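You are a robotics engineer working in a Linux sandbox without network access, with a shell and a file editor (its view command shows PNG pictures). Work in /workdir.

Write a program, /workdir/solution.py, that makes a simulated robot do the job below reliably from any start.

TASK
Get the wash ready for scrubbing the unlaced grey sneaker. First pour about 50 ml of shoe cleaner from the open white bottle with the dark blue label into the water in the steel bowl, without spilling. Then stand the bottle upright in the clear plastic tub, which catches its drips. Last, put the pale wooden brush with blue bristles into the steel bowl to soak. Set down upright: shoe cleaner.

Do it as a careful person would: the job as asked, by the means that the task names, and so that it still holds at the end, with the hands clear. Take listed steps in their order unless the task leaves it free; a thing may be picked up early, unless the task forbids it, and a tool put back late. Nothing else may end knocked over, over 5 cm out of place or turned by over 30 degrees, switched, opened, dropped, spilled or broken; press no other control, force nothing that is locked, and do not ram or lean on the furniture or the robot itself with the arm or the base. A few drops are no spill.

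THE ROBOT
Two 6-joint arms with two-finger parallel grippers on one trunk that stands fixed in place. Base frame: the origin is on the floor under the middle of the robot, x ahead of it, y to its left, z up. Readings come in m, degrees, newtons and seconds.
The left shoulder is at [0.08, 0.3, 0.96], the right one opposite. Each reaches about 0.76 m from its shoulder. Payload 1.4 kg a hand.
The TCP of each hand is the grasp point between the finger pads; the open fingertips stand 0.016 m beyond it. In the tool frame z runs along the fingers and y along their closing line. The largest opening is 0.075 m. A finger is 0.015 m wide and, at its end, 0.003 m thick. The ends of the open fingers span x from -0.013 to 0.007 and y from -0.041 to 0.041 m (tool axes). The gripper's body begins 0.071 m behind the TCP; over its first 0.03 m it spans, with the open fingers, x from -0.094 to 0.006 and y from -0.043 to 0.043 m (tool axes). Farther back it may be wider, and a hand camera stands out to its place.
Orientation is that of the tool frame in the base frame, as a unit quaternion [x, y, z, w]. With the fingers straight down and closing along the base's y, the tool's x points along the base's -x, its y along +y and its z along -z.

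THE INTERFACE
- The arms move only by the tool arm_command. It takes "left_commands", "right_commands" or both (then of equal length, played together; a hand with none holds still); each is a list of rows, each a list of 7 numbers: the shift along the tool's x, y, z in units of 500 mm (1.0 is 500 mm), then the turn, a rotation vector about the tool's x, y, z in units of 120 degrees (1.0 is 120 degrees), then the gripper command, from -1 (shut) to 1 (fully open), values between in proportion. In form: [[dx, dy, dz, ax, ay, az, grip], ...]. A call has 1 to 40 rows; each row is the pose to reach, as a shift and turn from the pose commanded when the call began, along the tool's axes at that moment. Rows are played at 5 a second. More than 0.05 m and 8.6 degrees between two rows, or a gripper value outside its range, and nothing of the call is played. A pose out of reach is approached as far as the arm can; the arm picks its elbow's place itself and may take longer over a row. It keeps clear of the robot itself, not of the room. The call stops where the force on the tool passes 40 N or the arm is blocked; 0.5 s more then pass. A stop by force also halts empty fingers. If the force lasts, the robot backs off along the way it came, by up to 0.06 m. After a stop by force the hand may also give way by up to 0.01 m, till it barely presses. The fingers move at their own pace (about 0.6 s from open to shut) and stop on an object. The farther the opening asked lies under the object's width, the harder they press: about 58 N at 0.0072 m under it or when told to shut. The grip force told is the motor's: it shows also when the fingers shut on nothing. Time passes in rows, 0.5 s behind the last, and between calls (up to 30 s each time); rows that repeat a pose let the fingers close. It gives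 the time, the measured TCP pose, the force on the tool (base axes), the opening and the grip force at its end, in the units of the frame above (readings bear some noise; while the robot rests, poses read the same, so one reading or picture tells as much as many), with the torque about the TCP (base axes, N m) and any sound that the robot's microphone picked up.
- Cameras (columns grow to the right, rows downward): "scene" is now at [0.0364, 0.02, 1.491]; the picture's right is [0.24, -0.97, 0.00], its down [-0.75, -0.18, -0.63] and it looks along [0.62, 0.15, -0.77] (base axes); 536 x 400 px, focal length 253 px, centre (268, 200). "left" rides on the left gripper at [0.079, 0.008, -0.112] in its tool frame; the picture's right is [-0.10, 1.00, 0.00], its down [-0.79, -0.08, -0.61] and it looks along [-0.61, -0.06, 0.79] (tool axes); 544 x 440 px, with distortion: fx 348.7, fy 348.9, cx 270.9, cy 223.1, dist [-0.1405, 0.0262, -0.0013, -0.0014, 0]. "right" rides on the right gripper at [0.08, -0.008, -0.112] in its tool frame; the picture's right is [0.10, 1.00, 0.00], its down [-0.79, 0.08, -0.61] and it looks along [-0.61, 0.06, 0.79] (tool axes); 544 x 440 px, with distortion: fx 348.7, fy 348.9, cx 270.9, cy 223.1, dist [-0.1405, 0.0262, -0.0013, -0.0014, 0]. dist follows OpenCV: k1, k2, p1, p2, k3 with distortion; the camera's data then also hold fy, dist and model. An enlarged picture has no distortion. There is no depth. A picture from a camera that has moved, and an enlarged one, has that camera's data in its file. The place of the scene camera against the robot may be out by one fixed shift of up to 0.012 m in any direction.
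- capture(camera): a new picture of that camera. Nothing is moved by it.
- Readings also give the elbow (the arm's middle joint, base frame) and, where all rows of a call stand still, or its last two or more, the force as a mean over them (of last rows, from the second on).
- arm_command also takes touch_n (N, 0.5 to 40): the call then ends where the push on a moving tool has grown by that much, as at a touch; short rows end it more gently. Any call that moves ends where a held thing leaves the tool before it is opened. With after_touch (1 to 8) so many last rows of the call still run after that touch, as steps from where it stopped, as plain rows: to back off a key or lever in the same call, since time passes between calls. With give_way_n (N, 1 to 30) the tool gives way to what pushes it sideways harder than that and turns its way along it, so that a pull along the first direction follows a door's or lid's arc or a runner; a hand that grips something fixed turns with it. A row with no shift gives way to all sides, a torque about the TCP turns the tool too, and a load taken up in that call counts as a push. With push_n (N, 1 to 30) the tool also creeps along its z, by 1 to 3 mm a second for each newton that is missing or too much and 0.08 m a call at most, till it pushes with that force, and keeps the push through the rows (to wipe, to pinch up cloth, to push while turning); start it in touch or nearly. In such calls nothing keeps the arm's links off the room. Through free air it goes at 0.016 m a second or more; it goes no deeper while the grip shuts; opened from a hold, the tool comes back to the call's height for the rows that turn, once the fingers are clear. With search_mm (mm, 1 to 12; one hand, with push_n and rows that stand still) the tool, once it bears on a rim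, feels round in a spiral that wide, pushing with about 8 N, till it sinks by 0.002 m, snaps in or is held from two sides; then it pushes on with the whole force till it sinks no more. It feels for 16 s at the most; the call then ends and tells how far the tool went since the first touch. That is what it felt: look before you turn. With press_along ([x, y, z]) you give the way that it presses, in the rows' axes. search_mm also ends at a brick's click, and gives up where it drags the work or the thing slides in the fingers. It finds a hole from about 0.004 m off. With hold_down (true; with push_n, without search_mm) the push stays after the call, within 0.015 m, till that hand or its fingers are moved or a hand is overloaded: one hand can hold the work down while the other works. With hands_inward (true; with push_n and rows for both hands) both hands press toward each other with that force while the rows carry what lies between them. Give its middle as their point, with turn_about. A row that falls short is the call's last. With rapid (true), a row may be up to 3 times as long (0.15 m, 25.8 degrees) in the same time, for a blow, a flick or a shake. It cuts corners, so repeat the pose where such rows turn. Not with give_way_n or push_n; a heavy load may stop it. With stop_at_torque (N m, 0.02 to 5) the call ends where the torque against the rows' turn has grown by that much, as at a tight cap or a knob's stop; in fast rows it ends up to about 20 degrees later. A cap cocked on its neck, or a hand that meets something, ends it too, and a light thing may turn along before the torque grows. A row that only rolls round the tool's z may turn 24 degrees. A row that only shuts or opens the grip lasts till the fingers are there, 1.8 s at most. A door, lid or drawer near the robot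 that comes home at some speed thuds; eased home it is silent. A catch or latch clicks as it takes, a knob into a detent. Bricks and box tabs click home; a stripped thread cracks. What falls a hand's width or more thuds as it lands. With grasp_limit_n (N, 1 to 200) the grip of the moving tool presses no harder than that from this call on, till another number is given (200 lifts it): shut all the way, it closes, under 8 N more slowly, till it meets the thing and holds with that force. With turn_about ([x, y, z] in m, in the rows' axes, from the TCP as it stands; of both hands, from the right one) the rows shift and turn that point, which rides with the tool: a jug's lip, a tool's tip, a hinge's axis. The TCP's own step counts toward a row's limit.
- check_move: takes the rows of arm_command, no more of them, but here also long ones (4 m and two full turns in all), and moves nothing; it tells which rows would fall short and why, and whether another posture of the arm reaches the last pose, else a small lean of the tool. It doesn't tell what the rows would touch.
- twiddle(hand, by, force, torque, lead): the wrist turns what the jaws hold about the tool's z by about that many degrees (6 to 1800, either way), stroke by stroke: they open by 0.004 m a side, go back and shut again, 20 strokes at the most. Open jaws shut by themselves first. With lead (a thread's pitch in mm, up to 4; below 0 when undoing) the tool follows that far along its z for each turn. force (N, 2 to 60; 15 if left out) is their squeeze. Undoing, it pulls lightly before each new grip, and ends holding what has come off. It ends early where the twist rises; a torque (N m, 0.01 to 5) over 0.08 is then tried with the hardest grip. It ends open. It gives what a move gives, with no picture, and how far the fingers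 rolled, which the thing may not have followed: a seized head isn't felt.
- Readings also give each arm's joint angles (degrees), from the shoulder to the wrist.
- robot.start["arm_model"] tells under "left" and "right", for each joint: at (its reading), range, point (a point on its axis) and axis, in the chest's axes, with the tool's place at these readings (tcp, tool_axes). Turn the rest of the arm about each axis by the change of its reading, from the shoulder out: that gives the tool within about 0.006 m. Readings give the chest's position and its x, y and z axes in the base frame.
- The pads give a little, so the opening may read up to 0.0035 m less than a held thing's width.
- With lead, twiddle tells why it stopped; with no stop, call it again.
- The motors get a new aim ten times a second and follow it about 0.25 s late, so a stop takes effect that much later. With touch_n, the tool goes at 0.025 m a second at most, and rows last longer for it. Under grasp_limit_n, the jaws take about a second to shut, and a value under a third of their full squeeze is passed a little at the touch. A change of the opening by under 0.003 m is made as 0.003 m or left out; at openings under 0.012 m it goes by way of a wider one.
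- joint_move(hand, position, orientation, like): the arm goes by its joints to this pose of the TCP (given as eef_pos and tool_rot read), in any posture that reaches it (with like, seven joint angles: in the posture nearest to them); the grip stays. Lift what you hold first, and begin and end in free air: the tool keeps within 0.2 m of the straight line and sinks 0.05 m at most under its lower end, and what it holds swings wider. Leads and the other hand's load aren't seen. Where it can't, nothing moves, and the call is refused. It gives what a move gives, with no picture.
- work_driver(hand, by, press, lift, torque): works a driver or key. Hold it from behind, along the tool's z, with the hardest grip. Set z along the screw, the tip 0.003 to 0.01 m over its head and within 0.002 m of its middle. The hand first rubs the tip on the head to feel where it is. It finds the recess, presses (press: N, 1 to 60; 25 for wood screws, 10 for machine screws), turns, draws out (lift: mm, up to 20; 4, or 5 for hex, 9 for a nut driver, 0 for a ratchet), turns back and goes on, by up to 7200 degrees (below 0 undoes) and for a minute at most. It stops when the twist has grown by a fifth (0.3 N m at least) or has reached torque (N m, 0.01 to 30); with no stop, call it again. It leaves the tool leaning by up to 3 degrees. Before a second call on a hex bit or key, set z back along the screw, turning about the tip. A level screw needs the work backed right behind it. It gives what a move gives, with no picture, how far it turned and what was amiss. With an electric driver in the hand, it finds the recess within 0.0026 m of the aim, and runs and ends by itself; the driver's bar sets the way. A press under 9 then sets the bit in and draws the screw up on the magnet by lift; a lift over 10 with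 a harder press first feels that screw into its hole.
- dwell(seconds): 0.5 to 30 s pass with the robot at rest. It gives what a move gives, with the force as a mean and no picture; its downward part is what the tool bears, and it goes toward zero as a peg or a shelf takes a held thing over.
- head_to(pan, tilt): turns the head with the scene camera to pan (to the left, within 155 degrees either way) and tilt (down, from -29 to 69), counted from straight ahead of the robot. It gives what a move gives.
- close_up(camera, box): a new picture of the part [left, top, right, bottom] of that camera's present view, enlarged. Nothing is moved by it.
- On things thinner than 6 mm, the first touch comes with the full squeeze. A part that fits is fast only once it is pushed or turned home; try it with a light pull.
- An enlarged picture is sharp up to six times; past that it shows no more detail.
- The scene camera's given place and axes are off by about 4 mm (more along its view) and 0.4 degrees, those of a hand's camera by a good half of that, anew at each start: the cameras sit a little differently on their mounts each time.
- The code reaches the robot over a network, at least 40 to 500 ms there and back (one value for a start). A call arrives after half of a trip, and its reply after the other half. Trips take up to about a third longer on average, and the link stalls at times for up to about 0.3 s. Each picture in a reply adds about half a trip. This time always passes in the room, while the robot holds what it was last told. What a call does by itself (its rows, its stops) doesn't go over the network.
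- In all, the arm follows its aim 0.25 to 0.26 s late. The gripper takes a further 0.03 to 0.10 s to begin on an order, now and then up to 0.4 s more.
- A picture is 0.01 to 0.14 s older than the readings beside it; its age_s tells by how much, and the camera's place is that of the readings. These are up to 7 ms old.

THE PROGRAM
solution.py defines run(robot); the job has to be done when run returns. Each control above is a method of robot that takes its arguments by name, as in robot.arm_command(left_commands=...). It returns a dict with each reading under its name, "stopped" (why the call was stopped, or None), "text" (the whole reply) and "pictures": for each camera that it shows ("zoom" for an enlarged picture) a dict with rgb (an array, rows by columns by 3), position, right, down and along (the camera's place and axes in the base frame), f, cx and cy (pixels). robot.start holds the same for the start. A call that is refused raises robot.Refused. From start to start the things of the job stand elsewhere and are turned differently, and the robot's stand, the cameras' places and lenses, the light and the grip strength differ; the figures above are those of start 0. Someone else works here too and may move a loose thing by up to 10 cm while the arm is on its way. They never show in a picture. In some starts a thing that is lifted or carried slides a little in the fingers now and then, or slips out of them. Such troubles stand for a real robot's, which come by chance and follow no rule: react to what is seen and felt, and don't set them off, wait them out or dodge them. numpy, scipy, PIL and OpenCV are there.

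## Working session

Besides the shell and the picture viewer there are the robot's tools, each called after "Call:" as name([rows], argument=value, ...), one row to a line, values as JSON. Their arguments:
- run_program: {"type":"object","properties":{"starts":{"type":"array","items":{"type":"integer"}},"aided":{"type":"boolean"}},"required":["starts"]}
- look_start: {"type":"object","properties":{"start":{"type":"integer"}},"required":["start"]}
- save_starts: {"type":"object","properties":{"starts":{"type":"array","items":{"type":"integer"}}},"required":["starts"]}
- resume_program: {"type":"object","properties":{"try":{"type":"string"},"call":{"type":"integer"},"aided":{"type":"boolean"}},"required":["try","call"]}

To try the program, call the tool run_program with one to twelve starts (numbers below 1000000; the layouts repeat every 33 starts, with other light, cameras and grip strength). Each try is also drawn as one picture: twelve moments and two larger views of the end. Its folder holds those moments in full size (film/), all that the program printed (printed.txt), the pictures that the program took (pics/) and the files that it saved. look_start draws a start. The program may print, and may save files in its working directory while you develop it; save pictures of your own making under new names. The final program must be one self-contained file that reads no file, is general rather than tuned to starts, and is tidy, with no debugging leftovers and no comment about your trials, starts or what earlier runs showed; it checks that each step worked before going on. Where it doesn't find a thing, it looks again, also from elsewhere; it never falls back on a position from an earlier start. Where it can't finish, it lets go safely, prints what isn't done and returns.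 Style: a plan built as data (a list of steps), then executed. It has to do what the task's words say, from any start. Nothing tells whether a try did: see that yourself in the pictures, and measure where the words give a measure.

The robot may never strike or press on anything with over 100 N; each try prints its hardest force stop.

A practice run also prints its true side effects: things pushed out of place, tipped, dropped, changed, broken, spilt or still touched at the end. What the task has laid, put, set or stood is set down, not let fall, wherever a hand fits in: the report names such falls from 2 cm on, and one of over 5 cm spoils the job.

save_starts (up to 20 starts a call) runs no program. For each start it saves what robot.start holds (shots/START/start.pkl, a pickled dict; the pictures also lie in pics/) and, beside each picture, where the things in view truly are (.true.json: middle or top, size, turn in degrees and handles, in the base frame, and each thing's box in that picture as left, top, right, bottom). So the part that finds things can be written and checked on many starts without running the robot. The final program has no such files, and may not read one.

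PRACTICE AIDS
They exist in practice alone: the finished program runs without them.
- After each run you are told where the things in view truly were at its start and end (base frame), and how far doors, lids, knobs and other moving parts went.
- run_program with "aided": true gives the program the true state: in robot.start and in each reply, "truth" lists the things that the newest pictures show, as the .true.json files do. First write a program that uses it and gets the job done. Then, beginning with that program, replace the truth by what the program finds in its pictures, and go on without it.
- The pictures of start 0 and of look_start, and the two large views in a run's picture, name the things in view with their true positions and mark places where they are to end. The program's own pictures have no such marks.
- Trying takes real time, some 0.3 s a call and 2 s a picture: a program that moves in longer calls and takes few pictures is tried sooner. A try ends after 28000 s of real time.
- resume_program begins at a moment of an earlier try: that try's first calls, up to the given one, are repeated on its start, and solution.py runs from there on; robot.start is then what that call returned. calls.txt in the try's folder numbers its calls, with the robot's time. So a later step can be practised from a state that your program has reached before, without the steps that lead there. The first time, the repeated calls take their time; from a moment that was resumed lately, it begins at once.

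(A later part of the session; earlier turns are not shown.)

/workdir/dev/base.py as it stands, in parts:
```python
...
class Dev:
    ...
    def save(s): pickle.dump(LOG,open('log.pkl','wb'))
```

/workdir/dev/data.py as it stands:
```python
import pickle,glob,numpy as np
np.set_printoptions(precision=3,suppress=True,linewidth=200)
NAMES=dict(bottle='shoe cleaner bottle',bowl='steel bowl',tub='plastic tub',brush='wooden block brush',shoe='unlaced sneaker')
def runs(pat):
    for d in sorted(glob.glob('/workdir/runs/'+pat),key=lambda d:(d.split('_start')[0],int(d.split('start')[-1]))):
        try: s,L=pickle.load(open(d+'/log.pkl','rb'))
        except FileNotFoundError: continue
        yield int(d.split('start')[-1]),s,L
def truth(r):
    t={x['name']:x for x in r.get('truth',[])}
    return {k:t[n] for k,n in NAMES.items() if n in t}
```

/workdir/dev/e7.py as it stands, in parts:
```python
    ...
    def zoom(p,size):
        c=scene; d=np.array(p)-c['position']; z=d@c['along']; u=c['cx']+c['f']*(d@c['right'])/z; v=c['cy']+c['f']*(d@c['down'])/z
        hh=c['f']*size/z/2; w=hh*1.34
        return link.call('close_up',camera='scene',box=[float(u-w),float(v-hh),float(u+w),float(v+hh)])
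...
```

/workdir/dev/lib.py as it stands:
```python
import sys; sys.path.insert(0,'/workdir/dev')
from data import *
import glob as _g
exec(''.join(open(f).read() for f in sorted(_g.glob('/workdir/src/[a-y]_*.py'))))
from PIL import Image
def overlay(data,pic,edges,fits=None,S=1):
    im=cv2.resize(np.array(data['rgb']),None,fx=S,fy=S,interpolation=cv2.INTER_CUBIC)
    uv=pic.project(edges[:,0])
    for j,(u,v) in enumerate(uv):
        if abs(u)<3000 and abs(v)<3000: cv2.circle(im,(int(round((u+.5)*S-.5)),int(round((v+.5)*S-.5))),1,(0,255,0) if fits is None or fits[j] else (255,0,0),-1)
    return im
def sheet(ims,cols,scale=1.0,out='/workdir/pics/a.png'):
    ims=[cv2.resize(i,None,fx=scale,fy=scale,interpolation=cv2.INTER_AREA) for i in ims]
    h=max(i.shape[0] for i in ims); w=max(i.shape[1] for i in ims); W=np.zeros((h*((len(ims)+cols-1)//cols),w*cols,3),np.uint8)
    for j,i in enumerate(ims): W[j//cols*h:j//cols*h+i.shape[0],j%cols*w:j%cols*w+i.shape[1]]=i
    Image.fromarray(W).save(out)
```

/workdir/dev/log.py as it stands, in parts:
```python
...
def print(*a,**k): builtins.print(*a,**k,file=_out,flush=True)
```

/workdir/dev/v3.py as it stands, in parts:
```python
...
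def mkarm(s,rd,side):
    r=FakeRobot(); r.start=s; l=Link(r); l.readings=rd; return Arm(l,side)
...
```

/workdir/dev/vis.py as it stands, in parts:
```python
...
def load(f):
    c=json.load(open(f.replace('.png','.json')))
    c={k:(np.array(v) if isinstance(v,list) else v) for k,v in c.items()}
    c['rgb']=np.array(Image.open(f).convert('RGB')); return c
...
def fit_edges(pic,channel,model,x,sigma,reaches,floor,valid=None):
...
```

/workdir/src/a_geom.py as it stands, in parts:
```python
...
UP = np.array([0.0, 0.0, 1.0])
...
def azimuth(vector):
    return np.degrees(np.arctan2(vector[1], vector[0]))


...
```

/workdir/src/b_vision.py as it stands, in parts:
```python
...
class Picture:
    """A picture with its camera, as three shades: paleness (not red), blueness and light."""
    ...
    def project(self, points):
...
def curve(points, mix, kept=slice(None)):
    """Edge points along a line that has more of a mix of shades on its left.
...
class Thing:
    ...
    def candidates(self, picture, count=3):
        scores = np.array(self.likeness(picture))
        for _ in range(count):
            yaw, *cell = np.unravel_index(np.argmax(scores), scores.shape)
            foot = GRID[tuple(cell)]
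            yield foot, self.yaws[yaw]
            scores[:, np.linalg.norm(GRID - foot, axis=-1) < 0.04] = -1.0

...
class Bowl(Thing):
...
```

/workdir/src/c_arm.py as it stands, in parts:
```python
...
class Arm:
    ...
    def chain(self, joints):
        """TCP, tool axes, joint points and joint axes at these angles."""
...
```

```bash
cd /workdir/dev; cat > g1.py <<'E'
from v3 import *
i,s,L=next(runs('011*')); ims=[]
def box(x,y,z): 
    P=[]
    for a in x:
        for b in y:
            P+= [[a,b,t] for t in np.linspace(*z,14)]
    for a in x:
        for c in z: P+= [[a,t,c] for t in np.linspace(*y,14)]
    for b in y:
        for c in z: P+= [[t,b,c] for t in np.linspace(*x,14)]
    return np.array(P)
H=np.vstack([box((-.013,.007),(-.041,.041),(0.016,0.016)),box((-.094,.006),(-.043,.043),(-.101,-.071)),box((.0675,.0925),(-.0205,.0045),(-.1245,-.0995))])
for n,c,a,r,rd in L:
    if c=='close_up':
        arm=mkarm(s,rd,'right'); arm.offsets=np.radians([1,.3,-.4,-.1,1.9,-2.1]); tcp,rot=arm.pose
        d=r['pictures']['zoom']; p=Picture(d); P=H@rot.T+tcp+[-.0105,-.0003,0]
        ims.append(overlay(d,p,P[:,None]))
    if c=='capture' and a['camera']=='right': ims.append(r['pictures']['right']['rgb'])
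sheet(ims,3,0.95)
E
python3 g1.py
```

```text
(no output)
```

View /workdir/pics/a.png

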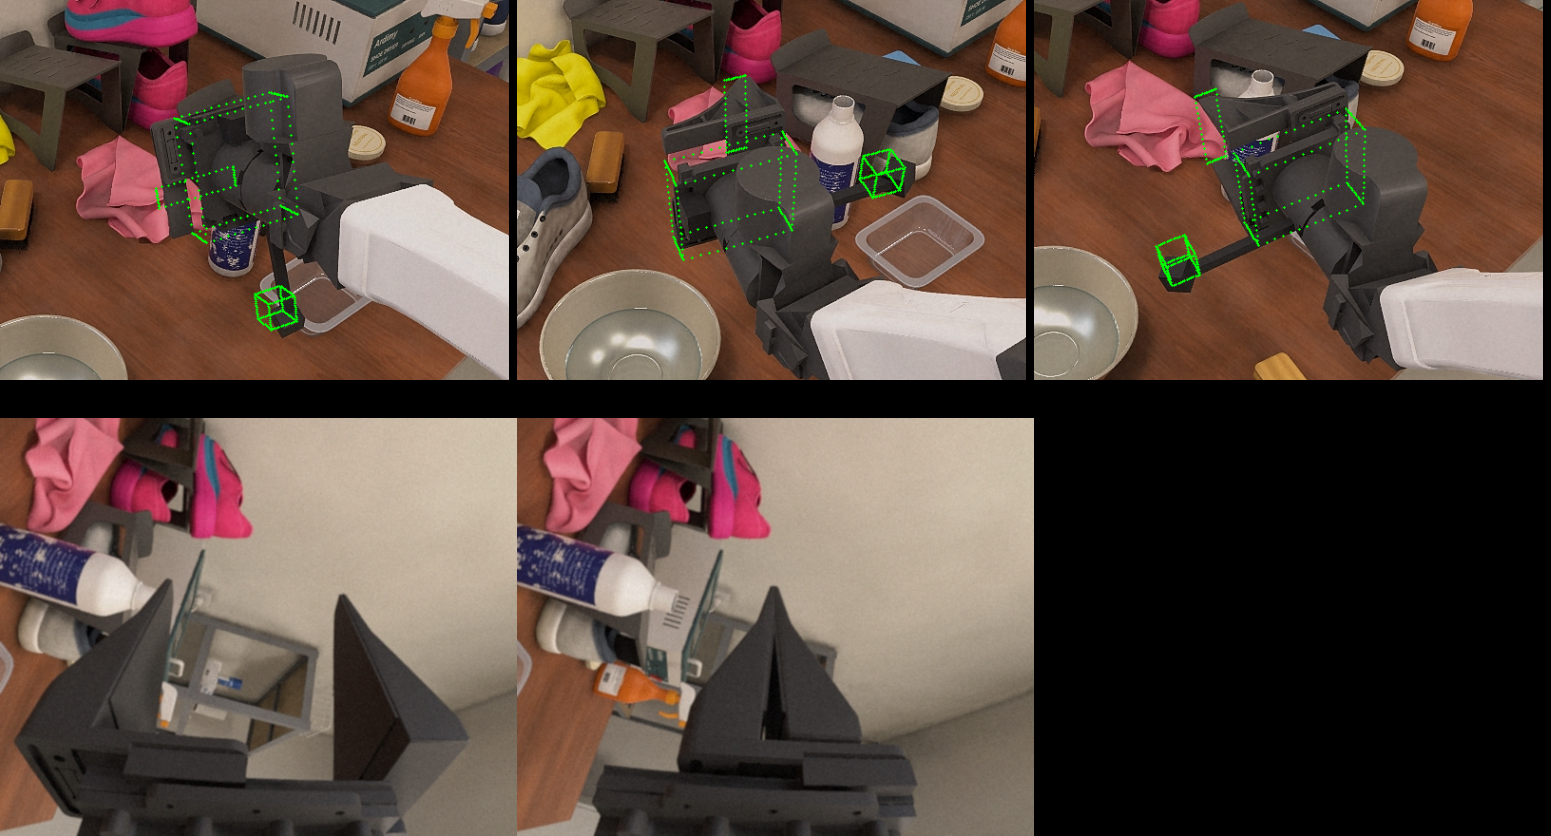

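```bash
cd /workdir/dev; cat > g2.py <<'E'
from v3 import *
i,s,L=next(runs('011*')); ims=[]
Z=[(r,rd) for n,c,a,r,rd in L if c=='close_up']
for (r,rd),y in ((Z[1],-0.04),(Z[2],0.04)):
    arm=mkarm(s,rd,'right'); arm.offsets=np.radians([1,.3,-.4,-.1,1.9,-2.1]); tcp,rot=arm.pose
    d=r['pictures']['zoom']; p=Picture(d)
    X,Zz=np.meshgrid(np.arange(-.12,.12,.0005),np.arange(.04,-.14,-.0005))
    P=np.dstack([X,0*X+y,Zz])@rot.T+tcp+[-.0105,-.0003,0]
    im=cv2.remap(np.uint8(255*(d['rgb']/255.)**0.6),np.float32(p.project(P)),None,cv2.INTER_CUBIC)
    im[::40,::4]=(0,255,0); im[::4,::40]=(0,255,0); im[80,:]=(255,255,0); im[:,240]=(255,255,0)
    ims.append(im)
r,rd=[(r,rd) for n,c,a,r,rd in L if c=='capture' and a['camera']=='right'][0]
arm=mkarm(s,rd,'right'); tcp,rot=arm.chain(arm.motors)[:2]; d=r['pictures']['right']; p=Picture(d)
P=np.dstack([X,0*X+0.0375,Zz])@rot.T+tcp
im=cv2.remap(np.uint8(255*(d['rgb']/255.)**0.5),np.float32(p.project(P)),None,cv2.INTER_CUBIC); im[::40,::4]=(0,255,0); im[::4,::40]=(0,255,0); im[80,:]=(255,255,0); im[:,240]=(255,255,0); ims.append(im)
sheet(ims,3,1)
E
python3 g2.py
```

```text
(no output)
```

View /workdir/pics/a.png

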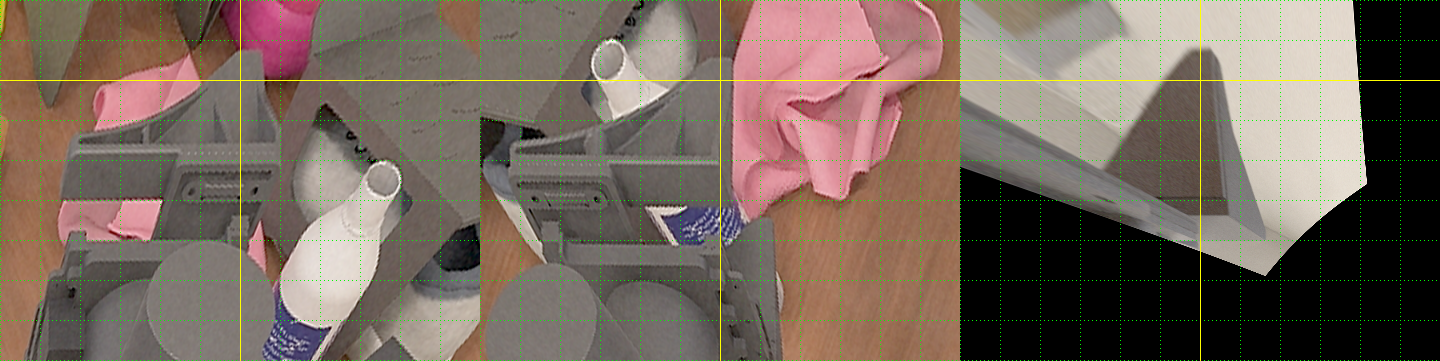

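```bash
cd /workdir; cat dev/w1.py; ls runs/008_start20 runs/008_start20/pics | head -70; cat dev/e5.py
```

```text
import sys,glob,pickle; sys.path.insert(0,'dev')
from vis import *
np.set_printoptions(precision=4,suppress=True,linewidth=200)
run=sys.argv[1]
fs=sorted(glob.glob(run+'/pics/*zoom.png'))
L=pickle.load(open(run+'/log.pkl','rb')); T=[];last=None
for n,name,k,r,cmd in L:
    if 'time' in r: last=r
    if name=='close_up': T.append((last['time'],last['right_joint angles'][6],r['truth'][0].get('tilt')) if last else (0,0,0))
A=np.linspace(0,2*np.pi,180,endpoint=False)
x=[0.498,0.117,0.091]; w=None
for f,t in zip(fs,T):
    c=load(f); l=logs(c)
    x,q,*_=fit_edges(c,l[...,0]-l[...,1],lambda x:circle([x[0],x[1],0.835],x[2],A),x,[.02,.02,.003],[40,20,10,5,3],0.03)
    if w is None: w=[0.072,0.797]
    w,qw,pts,ok,r=fit_edges(c,l[...,0]-l[...,2],lambda w:circle([x[0],x[1],w[1]],w[0],np.linspace(-1.9,1.9,160)+0.2),w,[.01,.02],[20,10,5,3],0.02)
    if f==fs[0]: w0=w
    print(f[-12:-9],t,x,'%.2f'%q,w.round(5),'%.2f %.2f'%(qw,r[ok].std()),'ml %.1f'%(np.pi*((w[0]+w0[0])/2)**2*(w[1]-w0[1])*1e6))
runs/008_start20:
calls.txt
film
film.png
log.pkl
pics
printed.txt
solution.py

runs/008_start20/pics:
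051_scene.json
051_scene.png
055_zoom.json
055_zoom.png
057_zoom.json
057_zoom.png
060_zoom.json
060_zoom.png
062_zoom.json
062_zoom.png
065_zoom.json
065_zoom.png
067_zoom.json
067_zoom.png
070_zoom.json
070_zoom.png
072_zoom.json
072_zoom.png
075_zoom.json
075_zoom.png
077_zoom.json
077_zoom.png
080_zoom.json
080_zoom.png
082_zoom.json
082_zoom.png
085_zoom.json
085_zoom.png
087_zoom.json
087_zoom.png
090_zoom.json
090_zoom.png
092_zoom.json
092_zoom.png
095_zoom.json
095_zoom.png
097_zoom.json
097_zoom.png
100_zoom.json
100_zoom.png
102_zoom.json
102_zoom.png
105_zoom.json
105_zoom.png
107_zoom.json
107_zoom.png
110_zoom.json
110_zoom.png
112_zoom.json
112_zoom.png
114_zoom.json
114_zoom.png

def run(robot):
    d=Dev(robot); d.grip['right']=-1
    d.cmd['right']=(np.array([0.5991726680349739, 0.07005345111633487, 0.9704390209492445]),np.array([[0.6487897252623339, -0.15763193046766125, 0.7444622669357155], [-0.7307951973495644, 0.14368494071672833, 0.6673027928474757], [-0.21215624413350914, -0.9769886449228924, -0.021975344522766338]]))
    try:
        W=np.array([0.498,0.117,0.793])
        d.scene=d.call('capture',camera='scene')['pictures']['scene']

        W=np.array([0.511,0.1136,0.81])
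        p,R=d.cmd['right']; o=np.array([-0.044,0,0])
        def at(a):
            R2=R@Rot.from_rotvec([0,0,-np.radians(a)]).as_matrix(); return p+R@o-R2@o,R2
        def look():
            d.zoom(W,0.2)
        d.path('right',[at(a) for a in np.linspace(0,6,6)]); d.call('dwell',seconds=2); look()
        for top in (12,13.5,15,16.5,18,19.5,21,22.5,24,25.5,27,28.5):
            base=top-8
            d.path('right',[at(a) for a in [base,base+1,base+3,base+5,base+7,top,top,top,top,top-2,top-5,base,base]])
            t=d.truth['shoe cleaner bottle']; print(d.n,top,d.last['time'],time.time()%10000,d.last['right_joint angles'],t['tilt'])
            look(); d.call('dwell',seconds=1.5); look()
    finally: d.save()
```

```bash
cd /workdir; python3 - <<'E'
from PIL import Image
ims=[Image.open(f'runs/008_start20/pics/{n}_zoom.png') for n in ('055','080','082','114')]
W=Image.new('RGB',(536*2,800))
for j,i in enumerate(ims): W.paste(i,(j%2*536,j//2*400))
W.save('pics/a.png')
E
cd dev; cat > w2.py <<'E'
from lib import *
import vis
def water(pic,foot,w0):
    tw=azimuth(foot-pic.eye)
    e=curve(arc(1.0,0,tw,105,150),PALE+BLUE)
    pl=lambda x: e[:,:2]*(w0[0]+x[0])+foot+(w0[1]+x[1])*UP
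    x,C,seen,fits=fit_edges(pic,pl,e[:,2],np.diag([.004,.01])**2,0,(20,12,8,5,3,3))
    return w0+x,fits,pl(x)
def water1(pic,foot,h0):
    tw=azimuth(foot-pic.eye)
    e=curve(arc(1.0,0,tw,105,150),PALE+BLUE)
    pl=lambda x: e[:,:2]*(0.075+0.53*(h0+x[0]-0.04))+foot+(h0+x[0])*UP
    x,C,seen,fits=fit_edges(pic,pl,e[:,2],np.diag([.01])**2,0,(20,12,8,5,3,3))
    return h0+x[0],fits
for i,s,L in runs('0[01][90]*'):
    p=Picture(L[6][3]['pictures']['zoom']); f,y,sup=Bowl().fit(p,*next(Bowl().candidates(Picture(L[4][3]['pictures']['zoom']))),0.02)
    w,fits,_=water(p,f,np.array([0.075,0.04])); h,f1=water1(p,f,0.04); print(i,(w*1e3).round(2),fits.mean().round(2),round(h*1e3,2),f1.mean().round(2))
f=np.array([0.505,0.115,0.75])
for fn in sorted(glob.glob('../runs/008_start20/pics/*zoom.png')):
    p=Picture(vis.load(fn)); f,y,sup=Bowl().fit(p,f,0,0.02)
    w,fits,_=water(p,f,np.array([0.075,0.04])); h,f1=water1(p,f,0.04); print(fn[-12:-9],f*1e3,round(sup,2),(w*1e3).round(2),fits.mean().round(2),round(h*1e3,2),f1.mean().round(2))
E
python3 w2.py
```

```text
0 [75.1 39. ] 0.85 39.53 0.76
2 [74.63 40.08] 0.89 39.67 0.89
5 [74.89 39.13] 0.92 39.45 0.83
1 [75.15 38.64] 0.85 39.38 0.77
3 [75.18 38.63] 0.83 39.46 0.85
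7 [74.49 40.4 ] 0.83 39.75 0.85
9 [74.87 39.94] 0.81 39.81 0.88
12 [74.98 39.58] 0.87 39.79 0.87
13 [74.9  39.25] 0.87 39.53 0.84
16 [74.63 40.29] 0.89 39.72 0.87
18 [74.68 39.61] 0.9 39.5 0.83
22 [74.47 41.4 ] 0.88 40.26 0.7
26 [74.84 39.99] 0.71 39.86 0.75
27 [74.84 39.3 ] 0.8 39.49 0.88
31 [74.84 39.47] 0.84 39.57 0.83
055 [511.116 113.707 749.355] 0.78 [74.84 39.73] 0.9 39.71 0.83
057 [511.228 113.74  749.187] 0.81 [74.87 39.76] 0.81 39.75 0.78
060 [511.221 113.736 749.203] 0.79 [74.86 39.79] 0.85 39.76 0.86
062 [511.232 113.727 749.201] 0.78 [74.87 39.69] 0.85 39.73 0.85
065 [511.185 113.745 749.295] 0.79 [74.86 39.7 ] 0.85 39.73 0.84
067 [511.208 113.756 749.199] 0.81 [74.81 39.87] 0.83 39.75 0.79
070 [511.16  113.723 749.295] 0.81 [74.84 39.82] 0.82 39.74 0.81
072 [511.109 113.716 749.405] 0.76 [74.87 39.85] 0.85 39.81 0.85
075 [511.308 113.787 749.068] 0.81 [74.9  39.86] 0.81 39.84 0.81
077 [511.182 113.706 749.255] 0.8 [75.45 41.23] 0.84 41.04 0.83
080 [511.103 113.705 749.361] 0.82 [75.04 40.16] 0.79 40.11 0.87
082 [511.109 113.701 749.411] 0.79 [75.63 41.6 ] 0.83 41.38 0.81
085 [511.155 113.72  749.323] 0.79 [75.23 40.59] 0.81 40.51 0.79
087 [511.258 113.731 749.273] 0.77 [75.99 42.13] 0.88 41.99 0.85
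090 [511.095 113.654 749.486] 0.78 [75.61 41.11] 0.79 41.14 0.8
092 [511.106 113.68  749.456] 0.78 [76.37 42.86] 0.83 42.73 0.87
095 [511.21  113.714 749.269] 0.82 [76.04 41.94] 0.79 41.96 0.73
097 [511.045 113.701 749.469] 0.76 [76.82 43.75] 0.81 43.59 0.82
100 [511.189 113.738 749.242] 0.82 [76.44 42.75] 0.76 42.77 0.77
102 [511.197 113.715 749.336] 0.83 [77.32 44.81] 0.87 44.6 0.85
105 [511.297 113.753 749.123] 0.77 [76.92 43.85] 0.77 43.74 0.75
107 [511.295 113.746 749.234] 0.83 [77.88 45.75] 0.83 45.61 0.85
110 [511.318 113.776 749.192] 0.8 [77.56 44.61] 0.84 44.74 0.73
112 [511.22  113.683 749.409] 0.83 [78.36 46.62] 0.89 46.47 0.87
114 [511.205 113.711 749.354] 0.82 [77.98 45.56] 0.79 45.58 0.81
```

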